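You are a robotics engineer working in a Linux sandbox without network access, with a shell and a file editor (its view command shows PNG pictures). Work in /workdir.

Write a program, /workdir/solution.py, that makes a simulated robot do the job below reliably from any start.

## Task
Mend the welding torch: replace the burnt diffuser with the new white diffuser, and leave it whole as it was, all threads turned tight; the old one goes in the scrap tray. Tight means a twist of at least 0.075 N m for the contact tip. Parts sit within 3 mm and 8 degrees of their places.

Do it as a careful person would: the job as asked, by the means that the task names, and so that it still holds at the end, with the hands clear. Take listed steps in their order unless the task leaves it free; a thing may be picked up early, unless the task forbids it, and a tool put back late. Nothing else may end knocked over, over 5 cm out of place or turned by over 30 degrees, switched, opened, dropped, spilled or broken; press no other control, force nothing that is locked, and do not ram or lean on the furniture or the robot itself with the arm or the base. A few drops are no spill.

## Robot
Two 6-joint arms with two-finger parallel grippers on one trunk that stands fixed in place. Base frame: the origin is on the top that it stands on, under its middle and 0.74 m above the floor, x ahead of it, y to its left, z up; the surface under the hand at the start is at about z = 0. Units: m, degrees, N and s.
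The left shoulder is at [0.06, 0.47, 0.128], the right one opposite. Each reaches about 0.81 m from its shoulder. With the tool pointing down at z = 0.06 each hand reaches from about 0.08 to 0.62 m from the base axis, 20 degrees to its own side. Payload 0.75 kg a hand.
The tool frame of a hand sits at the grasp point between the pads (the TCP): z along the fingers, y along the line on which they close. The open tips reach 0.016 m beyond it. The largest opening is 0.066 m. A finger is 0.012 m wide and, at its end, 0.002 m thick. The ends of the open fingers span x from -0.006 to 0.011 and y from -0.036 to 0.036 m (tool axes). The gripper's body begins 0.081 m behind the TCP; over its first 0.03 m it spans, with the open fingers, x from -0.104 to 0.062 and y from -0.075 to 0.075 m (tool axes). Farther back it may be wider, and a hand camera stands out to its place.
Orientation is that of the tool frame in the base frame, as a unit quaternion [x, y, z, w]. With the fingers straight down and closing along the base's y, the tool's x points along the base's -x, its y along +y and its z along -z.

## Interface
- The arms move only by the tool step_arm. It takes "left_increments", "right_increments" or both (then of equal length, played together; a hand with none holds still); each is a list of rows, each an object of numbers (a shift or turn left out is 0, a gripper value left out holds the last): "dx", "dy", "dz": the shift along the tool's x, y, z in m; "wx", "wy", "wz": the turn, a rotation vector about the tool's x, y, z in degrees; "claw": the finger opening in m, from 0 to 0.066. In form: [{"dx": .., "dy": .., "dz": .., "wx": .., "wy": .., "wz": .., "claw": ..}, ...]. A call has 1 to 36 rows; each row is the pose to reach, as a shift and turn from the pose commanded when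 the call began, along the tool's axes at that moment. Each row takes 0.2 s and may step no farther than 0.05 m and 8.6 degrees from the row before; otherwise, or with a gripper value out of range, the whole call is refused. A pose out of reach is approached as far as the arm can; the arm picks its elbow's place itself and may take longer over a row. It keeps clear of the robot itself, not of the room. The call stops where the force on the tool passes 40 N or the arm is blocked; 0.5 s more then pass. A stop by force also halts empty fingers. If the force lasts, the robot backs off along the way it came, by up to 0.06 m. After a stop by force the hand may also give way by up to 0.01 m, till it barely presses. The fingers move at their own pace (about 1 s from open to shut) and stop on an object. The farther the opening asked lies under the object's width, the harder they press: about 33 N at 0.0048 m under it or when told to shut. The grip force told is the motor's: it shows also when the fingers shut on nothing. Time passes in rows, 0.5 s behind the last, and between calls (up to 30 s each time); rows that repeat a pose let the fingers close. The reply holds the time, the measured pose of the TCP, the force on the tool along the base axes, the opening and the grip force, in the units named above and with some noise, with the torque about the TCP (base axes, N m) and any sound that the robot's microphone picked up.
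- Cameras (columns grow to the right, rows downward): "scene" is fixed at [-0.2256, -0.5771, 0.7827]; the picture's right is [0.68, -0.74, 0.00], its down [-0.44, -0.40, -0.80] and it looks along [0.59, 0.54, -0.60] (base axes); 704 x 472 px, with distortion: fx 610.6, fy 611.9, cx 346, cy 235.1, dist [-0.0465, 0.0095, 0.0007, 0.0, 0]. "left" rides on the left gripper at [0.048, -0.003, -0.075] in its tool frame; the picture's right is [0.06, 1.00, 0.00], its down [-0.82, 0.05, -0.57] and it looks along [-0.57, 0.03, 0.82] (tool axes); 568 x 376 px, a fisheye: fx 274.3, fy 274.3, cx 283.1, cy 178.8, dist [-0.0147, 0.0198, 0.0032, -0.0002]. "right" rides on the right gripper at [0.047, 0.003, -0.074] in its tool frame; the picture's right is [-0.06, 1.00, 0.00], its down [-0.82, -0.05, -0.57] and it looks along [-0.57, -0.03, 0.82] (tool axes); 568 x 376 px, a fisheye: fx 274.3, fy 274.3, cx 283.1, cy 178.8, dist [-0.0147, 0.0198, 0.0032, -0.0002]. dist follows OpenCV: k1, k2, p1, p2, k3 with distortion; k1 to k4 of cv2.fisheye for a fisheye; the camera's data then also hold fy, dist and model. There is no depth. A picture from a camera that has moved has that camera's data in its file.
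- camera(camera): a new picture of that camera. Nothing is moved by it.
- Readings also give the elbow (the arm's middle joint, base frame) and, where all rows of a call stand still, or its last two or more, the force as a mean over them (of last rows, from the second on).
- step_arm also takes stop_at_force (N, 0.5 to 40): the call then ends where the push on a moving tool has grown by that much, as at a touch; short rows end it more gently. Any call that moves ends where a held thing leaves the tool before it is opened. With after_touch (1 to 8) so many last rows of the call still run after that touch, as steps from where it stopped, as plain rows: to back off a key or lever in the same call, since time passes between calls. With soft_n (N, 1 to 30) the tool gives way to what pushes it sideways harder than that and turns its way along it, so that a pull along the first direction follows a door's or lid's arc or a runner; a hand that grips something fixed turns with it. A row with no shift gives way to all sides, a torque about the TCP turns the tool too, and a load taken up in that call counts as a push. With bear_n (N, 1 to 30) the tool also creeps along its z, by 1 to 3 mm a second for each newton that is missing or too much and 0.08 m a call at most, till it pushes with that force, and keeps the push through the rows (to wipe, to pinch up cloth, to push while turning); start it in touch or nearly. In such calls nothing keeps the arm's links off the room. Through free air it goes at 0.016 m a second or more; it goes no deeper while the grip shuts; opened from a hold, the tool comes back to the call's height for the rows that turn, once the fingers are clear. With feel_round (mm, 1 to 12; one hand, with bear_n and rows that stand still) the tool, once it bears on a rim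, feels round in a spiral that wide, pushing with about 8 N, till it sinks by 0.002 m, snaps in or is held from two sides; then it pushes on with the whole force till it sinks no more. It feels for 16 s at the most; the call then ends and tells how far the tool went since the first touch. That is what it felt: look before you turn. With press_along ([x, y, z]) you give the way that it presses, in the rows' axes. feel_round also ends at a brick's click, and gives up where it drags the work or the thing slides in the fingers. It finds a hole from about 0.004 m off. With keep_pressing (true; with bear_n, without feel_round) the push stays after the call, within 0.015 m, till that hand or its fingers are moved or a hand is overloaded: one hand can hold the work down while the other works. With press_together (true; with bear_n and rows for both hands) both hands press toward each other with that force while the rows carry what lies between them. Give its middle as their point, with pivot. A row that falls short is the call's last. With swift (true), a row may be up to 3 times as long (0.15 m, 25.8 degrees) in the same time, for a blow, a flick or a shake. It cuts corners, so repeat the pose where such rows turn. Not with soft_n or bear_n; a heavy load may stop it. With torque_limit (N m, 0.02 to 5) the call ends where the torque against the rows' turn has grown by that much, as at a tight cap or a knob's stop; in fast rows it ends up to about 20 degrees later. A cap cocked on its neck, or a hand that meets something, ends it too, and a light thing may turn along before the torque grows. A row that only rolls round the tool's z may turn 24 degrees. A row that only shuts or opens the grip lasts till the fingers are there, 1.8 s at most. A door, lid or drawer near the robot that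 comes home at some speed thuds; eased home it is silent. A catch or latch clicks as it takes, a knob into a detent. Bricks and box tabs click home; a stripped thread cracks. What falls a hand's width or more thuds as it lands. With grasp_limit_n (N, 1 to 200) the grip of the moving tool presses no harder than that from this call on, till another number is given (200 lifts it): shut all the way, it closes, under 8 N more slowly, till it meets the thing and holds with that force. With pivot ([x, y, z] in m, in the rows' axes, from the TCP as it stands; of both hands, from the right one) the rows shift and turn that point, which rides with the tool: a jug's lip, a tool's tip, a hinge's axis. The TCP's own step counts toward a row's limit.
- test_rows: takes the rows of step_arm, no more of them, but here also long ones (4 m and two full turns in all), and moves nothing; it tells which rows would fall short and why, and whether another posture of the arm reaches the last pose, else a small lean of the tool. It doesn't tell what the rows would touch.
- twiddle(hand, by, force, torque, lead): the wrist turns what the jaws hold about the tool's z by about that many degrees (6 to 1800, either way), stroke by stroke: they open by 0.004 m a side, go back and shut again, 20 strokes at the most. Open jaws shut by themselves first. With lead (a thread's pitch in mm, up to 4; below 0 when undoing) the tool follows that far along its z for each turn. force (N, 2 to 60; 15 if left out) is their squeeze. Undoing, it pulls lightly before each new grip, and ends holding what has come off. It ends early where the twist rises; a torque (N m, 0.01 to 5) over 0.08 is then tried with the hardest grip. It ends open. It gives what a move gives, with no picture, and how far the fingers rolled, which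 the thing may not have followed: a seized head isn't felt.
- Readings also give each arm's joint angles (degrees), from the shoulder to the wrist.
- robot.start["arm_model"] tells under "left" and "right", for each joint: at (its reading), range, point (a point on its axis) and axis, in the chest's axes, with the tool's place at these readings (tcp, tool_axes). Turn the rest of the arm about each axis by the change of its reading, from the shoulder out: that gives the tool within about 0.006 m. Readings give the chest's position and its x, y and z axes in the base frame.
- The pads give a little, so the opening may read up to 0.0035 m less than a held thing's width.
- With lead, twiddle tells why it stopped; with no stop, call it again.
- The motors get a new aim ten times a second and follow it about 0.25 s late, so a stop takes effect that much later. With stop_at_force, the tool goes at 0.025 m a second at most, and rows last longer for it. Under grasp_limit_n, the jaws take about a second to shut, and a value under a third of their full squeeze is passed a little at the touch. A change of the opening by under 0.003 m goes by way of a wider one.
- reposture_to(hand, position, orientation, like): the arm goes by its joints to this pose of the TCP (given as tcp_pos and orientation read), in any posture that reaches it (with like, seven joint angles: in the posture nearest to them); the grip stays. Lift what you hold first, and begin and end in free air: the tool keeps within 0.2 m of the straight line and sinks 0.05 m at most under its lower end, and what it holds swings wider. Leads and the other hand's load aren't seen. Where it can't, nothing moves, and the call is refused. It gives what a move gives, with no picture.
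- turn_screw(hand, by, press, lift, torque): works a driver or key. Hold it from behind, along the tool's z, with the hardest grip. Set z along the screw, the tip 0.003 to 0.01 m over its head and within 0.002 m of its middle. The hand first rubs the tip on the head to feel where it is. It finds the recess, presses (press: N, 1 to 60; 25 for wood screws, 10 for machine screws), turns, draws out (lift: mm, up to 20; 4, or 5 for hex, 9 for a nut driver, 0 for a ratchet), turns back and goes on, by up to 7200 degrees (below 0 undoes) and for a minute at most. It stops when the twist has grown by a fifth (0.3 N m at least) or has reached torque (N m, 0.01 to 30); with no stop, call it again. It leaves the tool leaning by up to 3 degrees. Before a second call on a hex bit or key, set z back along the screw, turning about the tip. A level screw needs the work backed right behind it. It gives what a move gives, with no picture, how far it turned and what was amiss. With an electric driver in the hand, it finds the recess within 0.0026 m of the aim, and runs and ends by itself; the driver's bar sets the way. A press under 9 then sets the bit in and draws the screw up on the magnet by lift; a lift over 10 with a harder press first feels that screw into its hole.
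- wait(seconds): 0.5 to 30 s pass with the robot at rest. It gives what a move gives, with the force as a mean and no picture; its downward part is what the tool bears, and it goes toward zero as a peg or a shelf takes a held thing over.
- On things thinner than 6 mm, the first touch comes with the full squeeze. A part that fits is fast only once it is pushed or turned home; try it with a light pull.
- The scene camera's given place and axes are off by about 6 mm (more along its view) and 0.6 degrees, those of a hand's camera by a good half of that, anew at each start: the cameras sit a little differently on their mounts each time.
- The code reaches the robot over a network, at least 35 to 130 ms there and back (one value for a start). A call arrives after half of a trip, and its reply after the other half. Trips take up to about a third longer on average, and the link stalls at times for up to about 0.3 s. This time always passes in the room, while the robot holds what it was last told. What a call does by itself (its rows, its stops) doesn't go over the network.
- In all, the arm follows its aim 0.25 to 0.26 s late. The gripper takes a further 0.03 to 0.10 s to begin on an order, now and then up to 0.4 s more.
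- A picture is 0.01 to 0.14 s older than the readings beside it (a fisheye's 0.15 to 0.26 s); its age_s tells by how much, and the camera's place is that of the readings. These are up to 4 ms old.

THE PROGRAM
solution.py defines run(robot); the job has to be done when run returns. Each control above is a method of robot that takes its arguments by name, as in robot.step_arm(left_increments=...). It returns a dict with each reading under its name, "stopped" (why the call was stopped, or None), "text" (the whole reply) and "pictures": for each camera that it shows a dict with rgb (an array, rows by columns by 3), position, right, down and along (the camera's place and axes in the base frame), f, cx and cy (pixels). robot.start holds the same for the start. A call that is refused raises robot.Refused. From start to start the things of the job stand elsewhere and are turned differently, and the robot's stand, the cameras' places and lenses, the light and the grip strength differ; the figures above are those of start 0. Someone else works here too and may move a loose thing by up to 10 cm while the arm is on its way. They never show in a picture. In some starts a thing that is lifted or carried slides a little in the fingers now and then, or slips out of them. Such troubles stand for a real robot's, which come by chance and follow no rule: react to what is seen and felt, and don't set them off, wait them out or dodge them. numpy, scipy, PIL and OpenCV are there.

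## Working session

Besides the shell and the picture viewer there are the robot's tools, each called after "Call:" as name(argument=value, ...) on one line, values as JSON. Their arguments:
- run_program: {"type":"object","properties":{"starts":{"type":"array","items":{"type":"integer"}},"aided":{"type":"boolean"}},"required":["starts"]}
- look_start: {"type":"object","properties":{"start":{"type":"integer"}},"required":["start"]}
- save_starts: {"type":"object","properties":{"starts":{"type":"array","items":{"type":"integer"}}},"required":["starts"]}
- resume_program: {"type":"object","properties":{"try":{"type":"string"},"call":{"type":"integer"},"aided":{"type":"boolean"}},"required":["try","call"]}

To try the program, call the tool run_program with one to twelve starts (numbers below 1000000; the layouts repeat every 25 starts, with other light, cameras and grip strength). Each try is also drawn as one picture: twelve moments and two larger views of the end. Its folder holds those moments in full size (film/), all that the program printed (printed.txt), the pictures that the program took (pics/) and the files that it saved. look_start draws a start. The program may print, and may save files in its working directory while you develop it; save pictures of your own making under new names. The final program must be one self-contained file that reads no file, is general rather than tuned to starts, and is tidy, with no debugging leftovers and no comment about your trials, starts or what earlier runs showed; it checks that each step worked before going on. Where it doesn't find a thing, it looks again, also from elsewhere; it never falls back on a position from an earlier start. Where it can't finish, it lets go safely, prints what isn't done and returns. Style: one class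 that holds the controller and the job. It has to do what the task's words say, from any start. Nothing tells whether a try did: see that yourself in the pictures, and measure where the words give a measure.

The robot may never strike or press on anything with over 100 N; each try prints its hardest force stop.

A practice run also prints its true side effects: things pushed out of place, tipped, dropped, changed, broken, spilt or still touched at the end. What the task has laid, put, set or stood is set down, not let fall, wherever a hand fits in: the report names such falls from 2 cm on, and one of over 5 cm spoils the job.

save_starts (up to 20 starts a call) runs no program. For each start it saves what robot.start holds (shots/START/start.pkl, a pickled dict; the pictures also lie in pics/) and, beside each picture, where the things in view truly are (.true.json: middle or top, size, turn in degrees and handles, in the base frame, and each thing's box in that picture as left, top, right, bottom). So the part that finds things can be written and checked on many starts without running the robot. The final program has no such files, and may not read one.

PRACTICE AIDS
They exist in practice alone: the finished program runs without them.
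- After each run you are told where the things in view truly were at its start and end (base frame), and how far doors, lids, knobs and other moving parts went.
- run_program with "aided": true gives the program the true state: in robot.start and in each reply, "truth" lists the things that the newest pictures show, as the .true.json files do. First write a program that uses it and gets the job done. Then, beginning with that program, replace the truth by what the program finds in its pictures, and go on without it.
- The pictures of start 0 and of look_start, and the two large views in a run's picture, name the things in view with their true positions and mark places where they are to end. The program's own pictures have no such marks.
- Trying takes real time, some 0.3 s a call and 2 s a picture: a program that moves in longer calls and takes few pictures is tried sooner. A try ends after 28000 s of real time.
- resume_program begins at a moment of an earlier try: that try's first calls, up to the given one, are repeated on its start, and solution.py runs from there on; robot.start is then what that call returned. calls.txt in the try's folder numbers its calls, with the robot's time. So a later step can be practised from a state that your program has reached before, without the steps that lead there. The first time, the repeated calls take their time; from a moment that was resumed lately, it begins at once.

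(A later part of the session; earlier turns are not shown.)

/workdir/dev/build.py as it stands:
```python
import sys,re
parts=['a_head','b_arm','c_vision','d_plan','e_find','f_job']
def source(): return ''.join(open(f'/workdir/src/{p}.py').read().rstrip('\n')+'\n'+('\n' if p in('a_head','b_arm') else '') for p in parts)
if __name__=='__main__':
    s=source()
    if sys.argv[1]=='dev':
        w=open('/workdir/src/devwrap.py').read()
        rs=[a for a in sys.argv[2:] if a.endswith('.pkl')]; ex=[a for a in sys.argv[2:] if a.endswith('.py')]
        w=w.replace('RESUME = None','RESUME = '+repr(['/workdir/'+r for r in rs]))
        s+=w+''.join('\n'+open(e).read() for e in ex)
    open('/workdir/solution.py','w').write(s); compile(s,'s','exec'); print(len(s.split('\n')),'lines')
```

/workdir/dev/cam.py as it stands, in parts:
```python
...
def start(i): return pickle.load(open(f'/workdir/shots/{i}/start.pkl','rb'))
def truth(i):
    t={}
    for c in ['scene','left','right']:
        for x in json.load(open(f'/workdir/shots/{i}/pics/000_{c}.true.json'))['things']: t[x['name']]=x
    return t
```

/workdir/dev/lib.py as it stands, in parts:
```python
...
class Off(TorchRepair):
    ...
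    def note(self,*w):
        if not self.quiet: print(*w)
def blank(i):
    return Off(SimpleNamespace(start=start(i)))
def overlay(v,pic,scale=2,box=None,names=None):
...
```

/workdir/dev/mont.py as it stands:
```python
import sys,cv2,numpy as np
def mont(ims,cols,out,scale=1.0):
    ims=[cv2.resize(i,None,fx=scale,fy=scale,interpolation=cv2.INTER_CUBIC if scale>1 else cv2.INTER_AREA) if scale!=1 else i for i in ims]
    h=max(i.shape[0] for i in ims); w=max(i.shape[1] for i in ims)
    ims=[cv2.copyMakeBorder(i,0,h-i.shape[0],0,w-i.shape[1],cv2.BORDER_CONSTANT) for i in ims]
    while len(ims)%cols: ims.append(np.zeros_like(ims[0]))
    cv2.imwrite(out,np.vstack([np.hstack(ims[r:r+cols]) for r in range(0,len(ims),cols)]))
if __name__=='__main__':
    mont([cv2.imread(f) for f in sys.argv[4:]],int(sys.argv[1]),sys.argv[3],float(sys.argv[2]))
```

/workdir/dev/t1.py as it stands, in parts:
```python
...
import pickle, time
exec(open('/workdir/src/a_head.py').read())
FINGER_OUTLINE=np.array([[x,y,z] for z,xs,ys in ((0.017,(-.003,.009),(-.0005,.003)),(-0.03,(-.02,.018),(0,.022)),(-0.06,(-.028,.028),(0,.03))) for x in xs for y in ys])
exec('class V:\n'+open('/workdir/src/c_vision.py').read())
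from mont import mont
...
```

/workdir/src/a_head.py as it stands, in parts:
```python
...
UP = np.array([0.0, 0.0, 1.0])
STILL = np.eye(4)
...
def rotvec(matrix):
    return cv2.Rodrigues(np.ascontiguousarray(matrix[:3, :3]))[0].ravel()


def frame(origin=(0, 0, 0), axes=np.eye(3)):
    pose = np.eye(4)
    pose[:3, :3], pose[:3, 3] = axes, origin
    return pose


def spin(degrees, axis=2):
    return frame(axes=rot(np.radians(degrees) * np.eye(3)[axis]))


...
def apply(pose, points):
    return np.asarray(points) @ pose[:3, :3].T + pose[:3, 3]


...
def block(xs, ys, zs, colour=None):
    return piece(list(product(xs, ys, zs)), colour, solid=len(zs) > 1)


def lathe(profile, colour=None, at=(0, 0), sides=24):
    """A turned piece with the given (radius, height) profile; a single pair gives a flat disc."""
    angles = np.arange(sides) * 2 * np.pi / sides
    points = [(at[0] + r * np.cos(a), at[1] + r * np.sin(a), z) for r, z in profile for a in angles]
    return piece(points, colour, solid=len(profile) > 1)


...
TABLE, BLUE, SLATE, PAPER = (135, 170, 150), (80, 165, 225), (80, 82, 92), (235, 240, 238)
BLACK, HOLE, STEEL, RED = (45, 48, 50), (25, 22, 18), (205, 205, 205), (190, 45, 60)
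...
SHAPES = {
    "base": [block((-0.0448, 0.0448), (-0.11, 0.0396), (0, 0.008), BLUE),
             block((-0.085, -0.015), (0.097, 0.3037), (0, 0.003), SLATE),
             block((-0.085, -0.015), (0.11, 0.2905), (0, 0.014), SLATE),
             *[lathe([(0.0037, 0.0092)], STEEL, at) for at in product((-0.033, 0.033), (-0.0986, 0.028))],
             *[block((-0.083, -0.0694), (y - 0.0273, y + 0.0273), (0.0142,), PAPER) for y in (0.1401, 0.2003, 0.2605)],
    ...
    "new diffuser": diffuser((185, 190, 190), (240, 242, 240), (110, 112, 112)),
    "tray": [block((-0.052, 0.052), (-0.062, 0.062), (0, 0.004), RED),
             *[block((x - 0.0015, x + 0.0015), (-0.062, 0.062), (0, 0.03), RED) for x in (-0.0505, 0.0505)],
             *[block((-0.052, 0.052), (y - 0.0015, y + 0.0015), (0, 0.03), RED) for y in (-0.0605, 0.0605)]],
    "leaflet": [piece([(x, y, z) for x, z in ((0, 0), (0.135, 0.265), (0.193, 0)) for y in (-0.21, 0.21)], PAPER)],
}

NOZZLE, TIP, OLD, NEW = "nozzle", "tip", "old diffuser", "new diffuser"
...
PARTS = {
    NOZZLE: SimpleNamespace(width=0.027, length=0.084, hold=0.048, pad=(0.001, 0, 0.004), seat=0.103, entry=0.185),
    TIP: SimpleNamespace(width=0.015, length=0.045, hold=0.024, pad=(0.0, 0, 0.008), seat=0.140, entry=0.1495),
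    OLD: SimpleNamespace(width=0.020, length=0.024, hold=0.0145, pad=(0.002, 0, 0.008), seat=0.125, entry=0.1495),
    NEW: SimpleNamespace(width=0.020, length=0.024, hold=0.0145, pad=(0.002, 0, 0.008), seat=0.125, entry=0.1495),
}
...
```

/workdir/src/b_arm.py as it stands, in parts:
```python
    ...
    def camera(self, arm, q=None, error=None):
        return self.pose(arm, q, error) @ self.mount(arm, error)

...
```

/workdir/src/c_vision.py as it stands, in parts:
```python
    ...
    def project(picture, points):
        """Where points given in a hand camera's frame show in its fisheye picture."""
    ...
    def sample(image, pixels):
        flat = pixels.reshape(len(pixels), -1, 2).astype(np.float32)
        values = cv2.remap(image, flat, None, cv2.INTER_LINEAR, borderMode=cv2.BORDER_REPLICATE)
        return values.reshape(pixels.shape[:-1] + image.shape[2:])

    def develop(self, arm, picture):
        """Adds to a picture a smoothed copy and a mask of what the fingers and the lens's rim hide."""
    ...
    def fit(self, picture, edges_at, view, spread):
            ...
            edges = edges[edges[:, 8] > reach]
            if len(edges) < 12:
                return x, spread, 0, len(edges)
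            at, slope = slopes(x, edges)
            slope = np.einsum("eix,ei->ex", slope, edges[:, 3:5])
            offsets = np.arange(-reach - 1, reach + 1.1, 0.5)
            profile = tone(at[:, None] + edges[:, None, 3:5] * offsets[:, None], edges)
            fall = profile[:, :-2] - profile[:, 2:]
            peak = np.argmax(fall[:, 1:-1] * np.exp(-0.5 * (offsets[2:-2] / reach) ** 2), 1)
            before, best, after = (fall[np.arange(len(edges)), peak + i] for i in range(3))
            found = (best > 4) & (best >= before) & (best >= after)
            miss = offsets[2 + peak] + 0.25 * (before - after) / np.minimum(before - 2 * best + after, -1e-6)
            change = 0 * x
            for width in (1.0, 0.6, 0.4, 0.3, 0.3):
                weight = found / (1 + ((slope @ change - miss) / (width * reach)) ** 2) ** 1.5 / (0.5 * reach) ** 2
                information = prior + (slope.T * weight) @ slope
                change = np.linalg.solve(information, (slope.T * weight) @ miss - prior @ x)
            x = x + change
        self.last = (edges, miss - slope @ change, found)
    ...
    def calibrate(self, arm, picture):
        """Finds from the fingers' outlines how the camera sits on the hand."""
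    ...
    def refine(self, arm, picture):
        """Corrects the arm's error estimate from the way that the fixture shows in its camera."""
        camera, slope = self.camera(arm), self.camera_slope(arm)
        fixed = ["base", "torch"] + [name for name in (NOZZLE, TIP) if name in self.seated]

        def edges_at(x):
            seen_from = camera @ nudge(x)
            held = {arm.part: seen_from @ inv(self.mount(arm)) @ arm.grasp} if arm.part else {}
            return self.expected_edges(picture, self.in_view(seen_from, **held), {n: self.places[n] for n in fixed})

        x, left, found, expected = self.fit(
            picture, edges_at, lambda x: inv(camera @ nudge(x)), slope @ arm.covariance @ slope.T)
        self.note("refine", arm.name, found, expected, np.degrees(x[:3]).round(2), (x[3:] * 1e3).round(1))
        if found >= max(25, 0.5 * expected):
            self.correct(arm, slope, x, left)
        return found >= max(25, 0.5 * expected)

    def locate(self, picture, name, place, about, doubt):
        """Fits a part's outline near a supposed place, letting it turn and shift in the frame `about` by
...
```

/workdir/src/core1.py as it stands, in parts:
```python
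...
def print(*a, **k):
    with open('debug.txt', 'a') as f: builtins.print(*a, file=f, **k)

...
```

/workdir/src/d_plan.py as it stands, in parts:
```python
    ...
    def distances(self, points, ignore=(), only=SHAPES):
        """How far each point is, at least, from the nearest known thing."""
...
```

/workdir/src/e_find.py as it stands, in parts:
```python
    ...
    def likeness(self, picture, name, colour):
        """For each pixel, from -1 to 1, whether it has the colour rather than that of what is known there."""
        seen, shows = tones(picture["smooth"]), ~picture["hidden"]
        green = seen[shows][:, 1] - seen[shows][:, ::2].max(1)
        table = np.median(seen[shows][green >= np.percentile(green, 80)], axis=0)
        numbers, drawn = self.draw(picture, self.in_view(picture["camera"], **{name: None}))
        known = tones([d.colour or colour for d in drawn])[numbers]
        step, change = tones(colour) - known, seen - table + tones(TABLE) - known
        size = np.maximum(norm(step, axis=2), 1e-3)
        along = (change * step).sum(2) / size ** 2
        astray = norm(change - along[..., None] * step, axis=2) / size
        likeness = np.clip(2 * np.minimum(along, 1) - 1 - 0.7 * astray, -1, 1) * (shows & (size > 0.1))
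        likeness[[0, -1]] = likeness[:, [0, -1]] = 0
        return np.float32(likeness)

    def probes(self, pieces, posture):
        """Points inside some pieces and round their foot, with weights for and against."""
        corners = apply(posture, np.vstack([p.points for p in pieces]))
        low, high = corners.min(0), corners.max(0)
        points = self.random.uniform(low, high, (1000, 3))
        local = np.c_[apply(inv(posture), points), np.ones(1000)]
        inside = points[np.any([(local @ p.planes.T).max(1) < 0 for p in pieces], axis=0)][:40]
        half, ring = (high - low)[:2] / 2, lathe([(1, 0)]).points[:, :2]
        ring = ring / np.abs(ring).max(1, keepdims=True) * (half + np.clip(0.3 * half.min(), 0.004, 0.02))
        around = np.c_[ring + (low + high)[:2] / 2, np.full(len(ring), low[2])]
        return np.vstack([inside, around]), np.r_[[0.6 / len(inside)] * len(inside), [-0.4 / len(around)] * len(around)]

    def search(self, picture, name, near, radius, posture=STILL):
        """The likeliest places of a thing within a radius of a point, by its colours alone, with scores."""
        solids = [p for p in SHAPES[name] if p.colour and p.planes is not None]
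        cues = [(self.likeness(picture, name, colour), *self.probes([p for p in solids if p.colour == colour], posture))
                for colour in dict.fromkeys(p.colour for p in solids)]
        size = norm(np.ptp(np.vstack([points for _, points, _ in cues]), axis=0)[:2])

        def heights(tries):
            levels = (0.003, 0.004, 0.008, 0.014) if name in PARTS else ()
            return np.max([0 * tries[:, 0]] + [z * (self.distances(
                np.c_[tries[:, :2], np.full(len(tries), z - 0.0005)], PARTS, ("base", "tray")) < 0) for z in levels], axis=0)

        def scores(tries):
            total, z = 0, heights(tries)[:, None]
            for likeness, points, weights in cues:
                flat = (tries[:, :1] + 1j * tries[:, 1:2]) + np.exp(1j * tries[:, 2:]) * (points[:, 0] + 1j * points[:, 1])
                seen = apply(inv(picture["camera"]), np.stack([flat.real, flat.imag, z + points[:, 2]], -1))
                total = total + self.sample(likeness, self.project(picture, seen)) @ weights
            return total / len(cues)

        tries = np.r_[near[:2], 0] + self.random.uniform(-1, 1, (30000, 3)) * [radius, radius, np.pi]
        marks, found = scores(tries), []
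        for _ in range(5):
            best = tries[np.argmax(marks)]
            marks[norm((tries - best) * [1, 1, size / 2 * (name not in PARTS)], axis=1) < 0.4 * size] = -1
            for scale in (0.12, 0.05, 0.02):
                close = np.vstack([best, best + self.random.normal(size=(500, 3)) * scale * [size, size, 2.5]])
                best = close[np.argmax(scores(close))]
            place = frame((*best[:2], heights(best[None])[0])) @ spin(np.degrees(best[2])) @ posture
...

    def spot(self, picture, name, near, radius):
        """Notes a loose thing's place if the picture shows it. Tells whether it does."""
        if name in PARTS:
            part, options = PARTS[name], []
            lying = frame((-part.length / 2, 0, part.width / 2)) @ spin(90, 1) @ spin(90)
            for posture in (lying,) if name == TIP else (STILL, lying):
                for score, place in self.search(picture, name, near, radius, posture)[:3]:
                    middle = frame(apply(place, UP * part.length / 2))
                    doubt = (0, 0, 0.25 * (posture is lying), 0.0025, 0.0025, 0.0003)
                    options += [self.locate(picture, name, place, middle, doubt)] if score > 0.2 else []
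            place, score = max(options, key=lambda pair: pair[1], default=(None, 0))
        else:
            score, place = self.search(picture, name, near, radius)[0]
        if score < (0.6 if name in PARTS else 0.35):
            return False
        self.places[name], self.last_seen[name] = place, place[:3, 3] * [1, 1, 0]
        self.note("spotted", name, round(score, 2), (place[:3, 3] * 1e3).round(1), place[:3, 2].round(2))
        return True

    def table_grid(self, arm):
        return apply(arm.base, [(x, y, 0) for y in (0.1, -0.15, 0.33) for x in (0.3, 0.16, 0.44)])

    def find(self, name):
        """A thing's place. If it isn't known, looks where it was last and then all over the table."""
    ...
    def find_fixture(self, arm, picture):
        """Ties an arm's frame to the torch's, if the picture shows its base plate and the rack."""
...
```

```bash
cd /workdir; python3 - <<'E'
p='src/c_vision.py'; s=open(p).read()
s=s.replace('''            peak = np.argmax(fall[:, 1:-1] * np.exp(-0.5 * (offsets[2:-2] / reach) ** 2), 1)
            before, best, after = (fall[np.arange(len(edges)), peak + i] for i in range(3))
''','''            crests = fall[:, 1:-1] * (fall[:, 1:-1] >= np.maximum(fall[:, :-2], fall[:, 2:]))
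            peak = np.argmax(crests * np.exp(-0.5 * (offsets[2:-2] / reach) ** 2), 1)
            before, best, after = (fall[np.arange(len(edges)), peak + i] for i in range(3))
''')
s=s.replace("max(25, 0.5 * expected)","max(25, 0.6 * expected)")
open(p,'w').write(s)
p='src/a_head.py'; s=open(p).read()
s=s.replace("block((-0.085, -0.015), (0.097, 0.3037), (0, 0.003), SLATE)","block((-0.0853, -0.0147), (0.0965, 0.304), (0, 0.003), SLATE)")
s=s.replace("block((-0.085, -0.015), (0.11, 0.2905), (0, 0.014), SLATE)","block((-0.0853, -0.0147), (0.11, 0.2905), (0, 0.014), SLATE)")
a=s.index('    "tray": ['); b=s.index('    "leaflet"')
s=s[:a]+'''    "tray": [block((-0.055, 0.055), (-0.065, 0.065), (0, 0.004), RED),
             *[block((x - 0.0015, x + 0.0015), (-0.065, 0.065), (0, 0.03), RED) for x in (-0.0535, 0.0535)],
             *[block((-0.055, 0.055), (y - 0.0015, y + 0.0015), (0, 0.03), RED) for y in (-0.0635, 0.0635)]],
'''+s[b:]
s=s.replace('''for y in (-0.21, 0.21)], PAPER)],
}
''','''for y in (-0.21, 0.21)])],
}
# Points on the leaflet's face, just inside its lower edge and its sides, and the same just outside.
LEAFLET_RIM = np.array([[(0.51 * z, y, z) for y, z in [(y, 0.012 * s) for y in np.linspace(-0.2, 0.2, 30)] + [
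    (side * (0.21 - 0.01 * s), z) for side in (-1, 1) for z in np.linspace(0.01, 0.13, 8)]] for s in (1, -1)])
''')
open(p,'w').write(s)
p='src/e_find.py'; s=open(p).read()
a=s.index('    def probes('); b=s.index('    def spot(')
s=s[:a]+'''    def probes(self, pieces, posture):
        """Points just inside some pieces, and points round their foot."""
        corners = apply(posture, np.vstack([p.points for p in pieces]))
        low, high = corners.min(0), corners.max(0)
        points = self.random.uniform(low, high, (1000, 3))
        local = np.c_[apply(inv(posture), points), np.ones(1000)]
        depths = np.min([(local @ p.planes.T).max(1) for p in pieces], axis=0)
        half, ring = (high - low)[:2] / 2, lathe([(1, 0)]).points[:, :2]
        ring = ring / np.abs(ring).max(1, keepdims=True) * (half + np.clip(0.3 * half.min(), 0.004, 0.02))
        return points[np.abs(depths + 0.0017) < 0.0013][:40], np.c_[ring + (low + high)[:2] / 2, np.full(len(ring), low[2])]

    def search(self, picture, name, near, radius, posture=STILL):
        """The likeliest places of a thing within a radius of a point, by its colours alone, with scores."""
        solids = [p for p in SHAPES[name] if p.colour and p.planes is not None]
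        cues = {colour: self.probes([p for p in solids if p.colour == colour], posture) for colour in
                dict.fromkeys(p.colour for p in solids)} or {PAPER: LEAFLET_RIM}
        images = {colour: self.likeness(picture, name, colour) for colour in cues}
        size = min(0.2, norm(np.ptp(np.vstack([inside for inside, _ in cues.values()]), axis=0)[:2]))

        def heights(tries):
            levels = (0.003, 0.004, 0.008, 0.014) if name in PARTS else ()
            return np.max([0 * tries[:, 0]] + [z * (self.distances(
                np.c_[tries[:, :2], np.full(len(tries), z - 0.0005)], only=("base", "tray")) < 0) for z in levels], axis=0)

        def scores(tries):
            def read(colour, points):
                flat = (tries[:, :1] + 1j * tries[:, 1:2]) + np.exp(1j * tries[:, 2:]) * (points[:, 0] + 1j * points[:, 1])
                seen = apply(inv(picture["camera"]), np.stack([flat.real, flat.imag, z + points[:, 2]], -1))
                return self.sample(images[colour], self.project(picture, seen))

            z = heights(tries)[:, None]
            if name == "leaflet":
                return np.clip(np.minimum(read(PAPER, LEAFLET_RIM[0]), -read(PAPER, LEAFLET_RIM[1])), 0, 0.5).mean(1) * 3
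            return np.mean([0.6 * read(colour, inside).mean(1) - 0.4 * read(colour, around).mean(1)
                            for colour, (inside, around) in cues.items()], axis=0)

        span = [radius, radius, 0.7 if name == "leaflet" else np.pi]
        tries = np.r_[near[:2], 0] + self.random.uniform(-1, 1, (32000, 3)) * span
        on_table = np.abs(apply(inv(self.arms[0].base), tries * [1, 1, 0])[:, :2] - [0.31, 0]) < [0.28, 0.52]
        tries = tries[on_table.all(1)]
        marks, found = scores(tries), []
        for _ in range(5):
            best = tries[np.argmax(marks)]
            marks[norm((tries - best) * [1, 1, size / 2 * (name not in PARTS)], axis=1) < max(0.4 * size, 0.015)] = -1
            for scale in (0.12, 0.05, 0.02):
                close = np.vstack([best, best + self.random.normal(size=(500, 3)) * scale * [size, size, span[2]]])
                best = close[np.argmax(scores(close))]
            place = frame((*best[:2], heights(best[None])[0])) @ spin(np.degrees(best[2])) @ posture
            found.append((scores(best[None])[0], place))
        self.note("search", name, [(round(float(s), 2), (p[:2, 3] * 1e3).round().tolist()) for s, p in found])
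        return sorted(found, key=lambda pair: -pair[0])

'''+s[b:]
s=s.replace("self.note(\"spotted\"","self.score = score; self.note(\"spotted\"")
open(p,'w').write(s)
E
cat > /tmp/t.py <<'E'
exec(open('/workdir/dev/lib.py').read())
ims=[]
for i in range(25):
    v=blank(i); v.seated={NOZZLE,TIP,OLD}; T=truth(i); o=np.array(T['gas nozzle']['centre'])*[1,1,0]
    for arm in v.arms:
        v.quiet=True; v.arms[0].base=STILL
        t=time.time(); pic=v.develop(arm,v.robot.start['pictures'][arm.name]); ok=v.calibrate(arm,pic); e,m,f=v.last
        line=f"{i} {arm.name} cal {ok} {int((f&(abs(m)<1)).sum())}/{len(e)}"
        if abs(v.now[arm.name+'_tcp_pos'][1])<.3:
            pic=v.develop(arm,v.robot.start['pictures'][arm.name]); pic['camera']=v.camera(arm); v.places={}
            ok=v.find_fixture(arm,pic); e,m,f=v.last; line+=f" fix {ok} {(f&(abs(m)<1)).mean():.2f}"; v.arms[0].base=arm.base
            if ok:
                for n,tn in (('leaflet','torch leaflet'),('tray','torch scrap'),(NEW,'white diffuser')):
                    s=v.spot(pic,n,(0,0),.35)
                    c=np.array(T[tn].get('centre') or T[tn]['top'])-o if tn in T else np.zeros(3)
                    mid={'leaflet':(.0965,0,0),'tray':(0,0,0),NEW:(0,0,.012)}[n]
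                    line+=f" | {n[:4]} "+(f'{v.score:.2f}'+str(((apply(v.places[n],mid)-c)[:2]*1e3).round(1)) if s else '-')
                    if s and n=='leaflet': line+=f" yaw {np.degrees(rotvec(v.places[n])[2])-T[tn]['yaw']-90:.1f}"
            if len(ims)<24: ims.append(overlay(v,pic,1)[:260])
            print(line,round(time.time()-t,1),flush=True)
mont(ims,4,'/workdir/v/a.png')
E
timeout 550 python3 /tmp/t.py
```

```text
0 left cal True 84/84 fix True 0.91 | leaf 1.47[-4.6  2.5] yaw -0.2 | tray 0.36[ 6.2 -6.7] | new  0.91[ 2.1 -3.5] 2.1
1 left cal True 83/84 fix True 0.97 | leaf 1.26[-5.  -1.4] yaw 0.2 | tray 0.59[  2.4 -14.8] | new  0.84[-0.  -0.2] 2.1
1 right cal True 84/84 fix True 0.99 | leaf 0.80[-1.2 -4.5] yaw 3.5 | tray 0.57[ 1.4 -4.9] | new  0.91[-0.3 -0.8] 2.2
2 left cal True 83/84 fix True 0.93 | leaf 0.87[-4.5 -2.7] yaw -0.3 | tray 0.52[  5.6 -14.8] | new  - 2.3
3 left cal True 83/84 fix True 0.97 | leaf 0.58[ 4.2 10.6] yaw 2.1 | tray 0.61[  3.4 -14.2] | new  0.90[ 0.1 -0. ] 2.3
3 right cal True 83/84 fix True 0.98 | leaf 1.18[-5.8  2. ] yaw 0.3 | tray 0.62[ 1.7 -4.3] | new  0.91[-0.1 -0.2] 2.1
4 left cal True 84/84 fix True 0.99 | leaf 0.91[ 1.  -3.4] yaw 0.4 | tray 0.59[  2.7 -16.7] | new  0.67[-0.2  0.2] 2.4
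5 right cal True 83/84 fix True 0.95 | leaf 0.94[ 4.5 -6.7] yaw 2.3 | tray 0.65[-0.8 -0.3] | new  - 2.3
6 left cal True 84/84 fix True 0.92 | leaf 0.78[-5.5  0.5] yaw -1.1 | tray 0.37[11.8 -6.6] | new  0.81[0.1 0.5] 2.4
7 right cal True 83/84 fix True 0.93 | leaf 0.85[-4.8  2.5] yaw 0.3 | tray 0.48[-2.2 -2. ] | new  - 2.3
8 left cal True 83/84 fix True 0.89 | leaf 1.27[-5.1  3.7] yaw 0.2 | tray - | new  0.85[ 0.5 -0.3] 1.9
8 right cal True 81/84 fix True 0.93 | leaf 1.46[-4.1 -5.2] yaw -0.1 | tray 0.40[ 1.8 -3. ] | new  - 2.3
9 right cal True 84/84 fix True 0.93 | leaf 1.11[-0.5  2.7] yaw 0.4 | tray 0.65[ 0.7 -1.4] | new  0.65[0.5 1.3] 2.1
10 left cal True 82/84 fix True 0.87 | leaf 1.26[-3.9  0.6] yaw 0.3 | tray 0.56[  4.  -14.5] | new  0.88[-0.2  0.7] 2.2
11 left cal True 82/84 fix True 0.89 | leaf 1.49[-0.4  2.3] yaw -0.1 | tray - | new  - 2.0
11 right cal True 82/84 fix False 0.98 0.5
12 left cal True 83/84 fix True 0.99 | leaf 0.77[-4.9  3.1] yaw -0.3 | tray 0.58[  3.2 -16.5] | new  0.89[ 1.  -0.1] 2.3
13 right cal True 84/84 fix True 0.93 | leaf 0.87[-4.5 -1.5] yaw 0.6 | tray 0.52[-1.1 -1.5] | new  0.89[0.3 0.1] 2.2
14 left cal True 83/84 fix True 0.89 | leaf 1.32[-0.5 -5.3] yaw -0.2 | tray 0.40[ -0.4 -14.7] | new  0.87[ 0.1 -0.9] 2.4
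15 left cal True 84/84 fix False 1.00 0.5
16 right cal True 84/84 fix True 0.95 | leaf 0.96[-2.7 -5.6] yaw 2.5 | tray 0.59[-1.4 -1.2] | new  - 2.3
18 right cal True 84/84 fix True 0.94 | leaf 0.68[117.8 -11.6] yaw 9.8 | tray 0.49[-2.1 -1.8] | new  - 2.4
19 left cal True 84/84 fix True 0.98 | leaf 0.59[ 135.  -219.4] yaw -6.8 | tray 0.60[  3.8 -15.7] | new  - 2.3
19 right cal True 83/84 fix True 0.99 | leaf 0.99[ 0.5 -2.2] yaw 0.4 | tray 0.61[ 1.4 -4.9] | new  0.87[-0.2  0.3] 2.5
20 left cal True 82/84 fix True 0.90 | leaf 1.02[-0.8  7.8] yaw -0.4 | tray 0.40[  4.5 -10.5] | new  0.77[0.2 0.4] 2.5
21 left cal True 83/84 fix True 0.94 | leaf 1.17[-4.6 -0.5] yaw -0.5 | tray 0.51[  4.6 -15.9] | new  0.89[-0.   0.6] 2.4
23 left cal True 84/84 fix True 0.77 | leaf 0.84[-3.  12.5] yaw 1.1 | tray 0.37[ 7.7 -8.6] | new  0.87[-1.6  1.6] 2.3
24 left cal True 84/84 fix True 0.95 | leaf 0.70[0.1 6.3] yaw 0.2 | tray 0.58[  4.8 -14.5] | new  0.65[1.3 0.8] 2.4
```

```bash
cd /workdir; python3 - <<'E'
p='src/e_find.py'; s=open(p).read()
s=s.replace('''        likeness = np.clip(2 * np.minimum(along, 1) - 1 - 0.7 * astray, -1, 1) * (shows & (size > 0.1))
''','''        likeness = np.clip(2 * along - 1, -1, 1) * np.exp(-(astray / 1.2) ** 2) * (shows & (size > 0.1))
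''')
a=s.index('    def spot('); b=s.index('    def table_grid(')
s=s[:a]+'''    def spot(self, picture, name, near, radius):
        """Notes a loose thing's place if the picture shows it. Tells whether it does."""
        if name == "leaflet":
            options = [self.search(picture, name, near, radius)[0][::-1]]
        elif name == "tray":
            place = self.search(picture, name, near, radius)[0][1]
            options = [self.locate(picture, name, place @ spin(a), place, (0, 0, 0.1, 0.008, 0.008, 0)) for a in (0, 90)]
        else:
            part, options = PARTS[name], []
            lying = frame((-part.length / 2, 0, part.width / 2)) @ spin(90, 1) @ spin(90)
            for posture in (lying,) if name == TIP else (STILL, lying):
                for score, place in self.search(picture, name, near, radius, posture)[:4]:
                    middle = frame(apply(place, UP * part.length / 2))
                    doubt = (0, 0, 0.25 * (posture is lying), 0.0025, 0.0025, 0.0003)
                    options += [self.locate(picture, name, place, middle, doubt)] if score > 0.2 else []
        place, score = max(options, key=lambda pair: pair[1], default=(None, 0))
        self.options = options
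        if score > 0.6:
            self.places[name], self.last_seen[name] = place, place[:3, 3] * [1, 1, 0]
            self.note("spotted", name, round(score, 2), (place[:3, 3] * 1e3).round(1), place[:3, 2].round(2))
        return score > 0.6

'''+s[b:]
open(p,'w').write(s)
p='src/a_head.py'; s=open(p).read()
open(p,'w').write(s)
p='/tmp/t.py'; s=open(p).read()
s=s.replace("(f'{v.score:.2f}'+str(","(str(").replace("                    if s and n=='leaflet'","""                    line+=' '+str(np.round(sorted([float(b) for a,b in v.options])[::-1][:3],2))
                    if s and n=='leaflet'""")
open(p,'w').write(s)
E
timeout 550 python3 /tmp/t.py
```

```text
0 left cal True 84/84 fix True 0.91 | leaf [-3.9 -1.7] [1.47] yaw -0.2 | tray [-1.  -3.7] [0.71 0.67] | new  [ 2.1 -3.4] [0.89 0.4  0.19] 2.1
1 left cal True 83/84 fix True 0.97 | leaf [-5.  -1.4] [1.27] yaw 0.2 | tray [-0.5 -3.3] [0.65 0.41] | new  [ 0.  -0.2] [0.84 0.45 0.43] 2.3
1 right cal True 84/84 fix True 0.99 | leaf [-1.3 -3.2] [0.81] yaw 4.0 | tray [-0.7 -0.7] [0.87 0.54] | new  [-0.2 -0.2] [0.91 0.48 0.41] 2.3
2 left cal True 83/84 fix True 0.92 | leaf [-4.3 -2.4] [0.89] yaw -0.2 | tray [-0.1 -3.8] [0.62 0.54] | new  - [0.46 0.44 0.39] 2.3
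3 left cal True 83/84 fix True 0.97 | leaf [0.6 9.7] [0.61] yaw 1.4 | tray [-0.  -3.1] [0.66 0.4 ] | new  [ 0.1 -0. ] [0.9  0.43 0.42] 2.2
3 right cal True 83/84 fix True 0.98 | leaf [ 2.  -1.7] [1.17] yaw 0.7 | tray [ 0.  -1.2] [0.85 0.44] | new  [-0.2 -0. ] [0.91 0.91 0.53] 2.0
4 left cal True 84/84 fix True 0.99 | leaf [ 0.7 -3.9] [0.93] yaw 0.7 | tray [-0.7 -3.3] [0.62 0.4 ] | new  [-0.6  0.2] [0.68 0.44 0.39] 2.4
5 right cal True 83/84 fix True 0.95 | leaf [0.8 0.6] [0.94] yaw 0.3 | tray [-0.4 -0.4] [0.85 0.42] | new  - [0.6  0.43 0.34] 2.6
6 left cal True 84/84 fix True 0.92 | leaf [-1.2  3.1] [0.78] yaw 1.1 | tray [ 0.4 -3.4] [0.71 0.67] | new  [0.2 0.6] [0.85 0.36 0.28] 2.3
7 right cal True 83/84 fix True 0.93 | leaf [-5.1  0.4] [0.9] yaw 0.2 | tray [-9.6 -8.9] [0.65 0.62] | new  - [0.45 0.39 0.38] 2.5
8 left cal True 83/84 fix True 0.89 | leaf [-5.   2.7] [1.27] yaw 0.3 | tray - [0.59 0.53] | new  [ 0.4 -0.3] [0.83 0.53 0.33] 2.2
8 right cal True 81/84 fix True 0.92 | leaf [-4.1 -5.3] [1.47] yaw -0.2 | tray [ 0.9 -0.4] [0.82 0.63] | new  [-0.2  0.5] [0.67 0.37 0.3 ] 2.3
9 right cal True 84/84 fix True 0.93 | leaf [-0.2  2.8] [1.11] yaw 0.3 | tray [-0.4 -2. ] [0.68 0.22] | new  [0.5 1.5] [0.67 0.35 0.26] 2.4
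10 left cal True 82/84 fix True 0.88 | leaf [-4.4  1.2] [1.27] yaw 0.4 | tray [ 0.4 -3.6] [0.63 0.46] | new  [-0.2  0.7] [0.88 0.62 0.48] 2.6
11 left cal True 82/84 fix True 0.89 | leaf [-0.4  2.3] [1.5] yaw -0.1 | tray - [0.38 0.  ] | new  - [0.47 0.   0.  ] 2.0
11 right cal True 82/84 fix False 0.09 0.7
12 left cal True 83/84 fix True 0.99 | leaf [-4.9  3.1] [0.75] yaw -0.3 | tray [-0.6 -3.5] [0.64 0.44] | new  [ 0.8 -0.2] [0.87 0.46 0.43] 2.7
13 right cal True 84/84 fix True 0.93 | leaf [-4.5 -1.5] [0.87] yaw 0.6 | tray [-9.4 -9.4] [0.65 0.64] | new  [0.1 0.1] [0.88 0.6  0.36] 2.5
14 left cal True 83/84 fix True 0.89 | leaf [-0.5 -4.8] [1.33] yaw -0.2 | tray [-9.9 -9.5] [0.61 0.53] | new  [ 0.1 -1.1] [0.85 0.58 0.53] 2.6
15 left cal True 84/84 fix False 1.00 0.5
16 right cal True 84/84 fix True 0.95 | leaf [-2.7 -5.6] [0.95] yaw 2.5 | tray [-0.1 -2.1] [0.66 0.56] | new  [0.3 0.6] [0.79 0.43 0.4 ] 2.7
18 right cal True 84/84 fix True 0.94 | leaf [-4.4  3.7] [0.62] yaw 4.2 | tray [-9.4 -9.3] [0.64 0.62] | new  - [0.59 0.48 0.4 ] 2.4
19 left cal True 84/84 fix True 0.98 | leaf - [0.59] | tray - [0.57 0.36] | new  - [0.32 0.3  0.27] 2.5
19 right cal True 83/84 fix True 0.98 | leaf [-4.4 -2.8] [1.02] yaw 0.1 | tray [-0.1 -1.4] [0.73 0.22] | new  [-0.3  0.3] [0.88 0.6  0.43] 2.7
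20 left cal True 82/84 fix True 0.90 | leaf [-0.8  7.8] [1.04] yaw -0.4 | tray [ 0.1 -3.9] [0.69 0.65] | new  [0.4 0.5] [0.77 0.52 0.38] 2.4
21 left cal True 83/84 fix True 0.94 | leaf [-4.6 -0.5] [1.17] yaw -0.5 | tray [-0.1 -3. ] [0.66 0.52] | new  [0.  0.7] [0.88 0.52 0.45] 2.4
23 left cal True 84/84 fix True 0.85 | leaf [-3.9  8.9] [0.85] yaw -0.2 | tray [ 2.7 -4.1] [0.67 0.31] | new  [-0.8  0.9] [0.87 0.46 0.  ] 2.4
24 left cal True 84/84 fix True 0.95 | leaf [0.1 6.3] [0.72] yaw 0.2 | tray - [0.45 0.37] | new  - [0.5  0.43 0.4 ] 2.6
```

```bash
cd /workdir; python3 - <<'E'
p='src/e_find.py'; s=open(p).read()
s=s.replace('''                return np.clip(np.minimum(read(PAPER, LEAFLET_RIM[0]), -read(PAPER, LEAFLET_RIM[1])), 0, 0.5).mean(1) * 3
''','''                paper, table = (read(PAPER, points) for points in LEAFLET_RIM)
                return 2.6 * np.clip(np.minimum(paper, -table), 0, 0.5).sum(1) / (15 + (paper * table != 0).sum(1))
''')
open(p,'w').write(s)
p='src/a_head.py'; s=open(p).read()
a=s.index('    "tray": ['); b=s.index('    "leaflet"')
s=s[:a]+'''    "tray": [block((-0.052, 0.052), (-0.062, 0.062), (0, 0.004), RED),
             *[block((x - 0.0015, x + 0.0015), (-0.062, 0.062), (0, 0.03), RED) for x in (-0.0505, 0.0505)],
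             *[block((-0.052, 0.052), (y - 0.0015, y + 0.0015), (0, 0.03), RED) for y in (-0.0605, 0.0605)]],
'''+s[b:]
open(p,'w').write(s)
E
timeout 550 python3 /tmp/t.py | cut -c1-200
```

```text
0 left cal True 84/84 fix True 0.91 | leaf [-3.9 -1.7] [0.96] yaw -0.2 | tray [ 2.1 -0.6] [0.79 0.74] | new  [ 2.1 -3.4] [0.89 0.4  0.19] 2.3
1 left cal True 83/84 fix True 0.97 | leaf [-5.  -1.4] [0.94] yaw 0.2 | tray [ 2.3 -1.1] [0.69 0.45] | new  [ 0.  -0.2] [0.84 0.45 0.43] 2.5
1 right cal True 84/84 fix True 0.99 | leaf [0.7 2. ] [0.8] yaw 1.1 | tray - [0.5  0.38] | new  [-0.2 -0.2] [0.91 0.52 0.48] 2.4
2 left cal True 83/84 fix True 0.92 | leaf [-0.6 -1. ] [0.83] yaw -0.1 | tray [ 2.7 -1.5] [0.74 0.56] | new  - [0.46 0.44 0.39] 2.5
3 left cal True 83/84 fix True 0.97 | leaf [0.6 9.7] [0.66] yaw 1.4 | tray [ 0.8 -1.1] [0.67 0.39] | new  [ 0.1 -0. ] [0.9  0.43 0.42] 2.6
3 right cal True 83/84 fix True 0.98 | leaf [ 2.1 -2.8] [0.89] yaw -0.3 | tray - [0.51 0.45] | new  [-0.2 -0. ] [0.91 0.91 0.53] 2.4
4 left cal True 84/84 fix True 0.99 | leaf [-6.  -2.7] [0.85] yaw 0.7 | tray [ 0.8 -1.5] [0.73 0.4 ] | new  [-0.6  0.2] [0.68 0.44 0.39] 2.6
5 right cal True 83/84 fix True 0.95 | leaf [ 4.5 -6.7] [0.76] yaw 2.3 | tray - [0.33 0.23] | new  - [0.6  0.43 0.38] 2.5
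6 left cal True 84/84 fix True 0.92 | leaf [-4.7  1.8] [0.8] yaw -0.5 | tray [ 3.2 -0.4] [0.74 0.59] | new  [0.2 0.6] [0.85 0.36 0.28] 2.2
7 right cal True 83/84 fix True 0.93 | leaf [ 0.4 -1. ] [0.81] yaw 0.7 | tray [ 3.6 -1.9] [0.68 0.64] | new  - [0.45 0.39 0.38] 2.5
8 left cal True 83/84 fix True 0.89 | leaf [-4.5  3.9] [0.94] yaw 0.2 | tray [3.2 0.2] [0.69 0.55] | new  [ 0.4 -0.3] [0.83 0.58 0.33] 2.5
8 right cal True 82/84 fix True 0.93 | leaf [-3.3 -5.1] [0.95] yaw 0.2 | tray [ 3.6 -2.6] [0.69 0.64] | new  [0.6 0. ] [0.73 0.58 0.38] 2.4
9 right cal True 84/84 fix True 0.93 | leaf [-0.9  2.8] [0.9] yaw 0.4 | tray - [0.48 0.43] | new  [0.5 1.5] [0.67 0.35 0.26] 2.2
10 left cal True 82/84 fix True 0.88 | leaf [-4.4  1.2] [0.93] yaw 0.4 | tray [ 2.9 -1.4] [0.66 0.5 ] | new  [-0.2  0.7] [0.88 0.62 0.48] 2.6
11 left cal True 82/84 fix True 0.89 | leaf [-0.4  2.3] [0.98] yaw -0.1 | tray - [0.41 0.  ] | new  - [0.47 0.   0.  ] 2.0
11 right cal True 82/84 fix False 0.09 0.6
12 left cal True 83/84 fix True 0.99 | leaf [-4.9  3.1] [0.77] yaw -0.3 | tray [ 1.  -1.3] [0.69 0.44] | new  [ 0.8 -0.2] [0.87 0.46 0.43] 2.7
13 right cal True 84/84 fix True 0.93 | leaf [-4.5 -1.5] [0.83] yaw 0.6 | tray [ 3.6 -2.5] [0.65 0.64] | new  [0.1 0.1] [0.88 0.6  0.36] 2.3
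14 left cal True 83/84 fix True 0.89 | leaf [-0.5 -4.8] [0.93] yaw -0.2 | tray [ 3.1 -2.3] [0.68 0.6 ] | new  [ 0.1 -1.1] [0.85 0.58 0.53] 2.4
15 left cal True 84/84 fix False 1.00 0.5
16 right cal True 84/84 fix True 0.95 | leaf [-2.8 -6. ] [0.84] yaw 2.0 | tray - [0.52 0.44] | new  [0.3 0.6] [0.79 0.43 0.4 ] 2.4
18 right cal True 84/84 fix True 0.94 | leaf [-1.1 -3.3] [0.73] yaw 3.4 | tray [ -6.4 -12.4] [0.67 0.65] | new  - [0.48 0.4  0.12] 2.3
19 left cal True 84/84 fix True 0.98 | leaf [  0.6 -85. ] [0.64] yaw -0.1 | tray [ 0.6 -1.2] [0.78 0.41] | new  [-0.2  0.5] [0.85 0.52 0.38] 2.5
19 right cal True 83/84 fix True 0.98 | leaf [ 0.4 -2.6] [0.87] yaw 0.3 | tray - [0.44 0.44] | new  [-0.3  0.3] [0.88 0.6  0.43] 2.4
20 left cal True 82/84 fix True 0.90 | leaf [-4.8 -0.6] [0.91] yaw -0.1 | tray [ 2.9 -1. ] [0.79 0.62] | new  [0.4 0.5] [0.77 0.27 0.  ] 2.2
21 left cal True 83/84 fix True 0.94 | leaf [-4.6 -0.5] [0.9] yaw -0.5 | tray [-0.1 -0.9] [0.67 0.54] | new  [0.  0.7] [0.88 0.52 0.45] 2.4
23 left cal True 84/84 fix True 0.85 | leaf [-3.9  8.9] [0.82] yaw -0.2 | tray [ 4.5 -1.2] [0.74 0.16] | new  [-0.8  0.9] [0.87 0.46 0.  ] 2.2
24 left cal True 84/84 fix True 0.95 | leaf [0.1 6.3] [0.7] yaw 0.2 | tray [ 0.9 -1.1] [0.84 0.4 ] | new  - [0.5  0.43 0.4 ] 2.5
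```

```bash
cd /workdir; python3 - <<'E'
p='src/a_head.py'; s=open(p).read()
a=s.index('    "tray": ['); b=s.index('    "leaflet"')
s=s[:a]+'''    "tray": [block((-0.055, 0.055), (-0.065, 0.065), (0, 0.004), RED),
             *[block((x - 0.0015, x + 0.0015), (-0.065, 0.065), (0, 0.03), RED) for x in (-0.0535, 0.0535)],
             *[block((-0.055, 0.055), (y - 0.0015, y + 0.0015), (0, 0.03), RED) for y in (-0.0635, 0.0635)]],
'''+s[b:]
open(p,'w').write(s)
E
cat > /tmp/t2.py <<'E'
exec(open('/workdir/dev/lib.py').read())
ims=[]
for i,h in ((3,0),(3,1),(24,0),(9,1)):
    v=blank(i); v.quiet=True; v.seated={NOZZLE,TIP,OLD}; arm=v.arms[h]
    pic=v.develop(arm,v.robot.start['pictures'][arm.name]); ok=v.calibrate(arm,pic)
    pic=v.develop(arm,v.robot.start['pictures'][arm.name]); pic['camera']=v.camera(arm); v.find_fixture(arm,pic)
    v.places['tray']=frame((-.05,-.24,0)); c=v.project(pic,apply(inv(pic['camera']),(-.05,-.24,.01))).astype(int)
    x,y=max(c[0]-60,0),max(c[1]-60,0); ims.append(overlay(v,pic,6,(x,y,x+120,y+120)))
ims.append(overlay(v,pic,2)[100:752,:720])
L=pickle.load(open('runs/010_start20/log.pkl','rb')); e=L[12]; v.now=e['now']; arm=v.arms[0]; arm.mount=inv(e['tool'])@e['cam']; arm.error*=0; v.places={}; pic=v.develop(arm,e['pic']); pic['camera']=STILL
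ims.append(overlay(v,pic,2)[100:752,:720])
mont(ims,3,'/workdir/v/a.png',0.9)
E
timeout 550 python3 /tmp/t2.py
```

```text
(no output)
```

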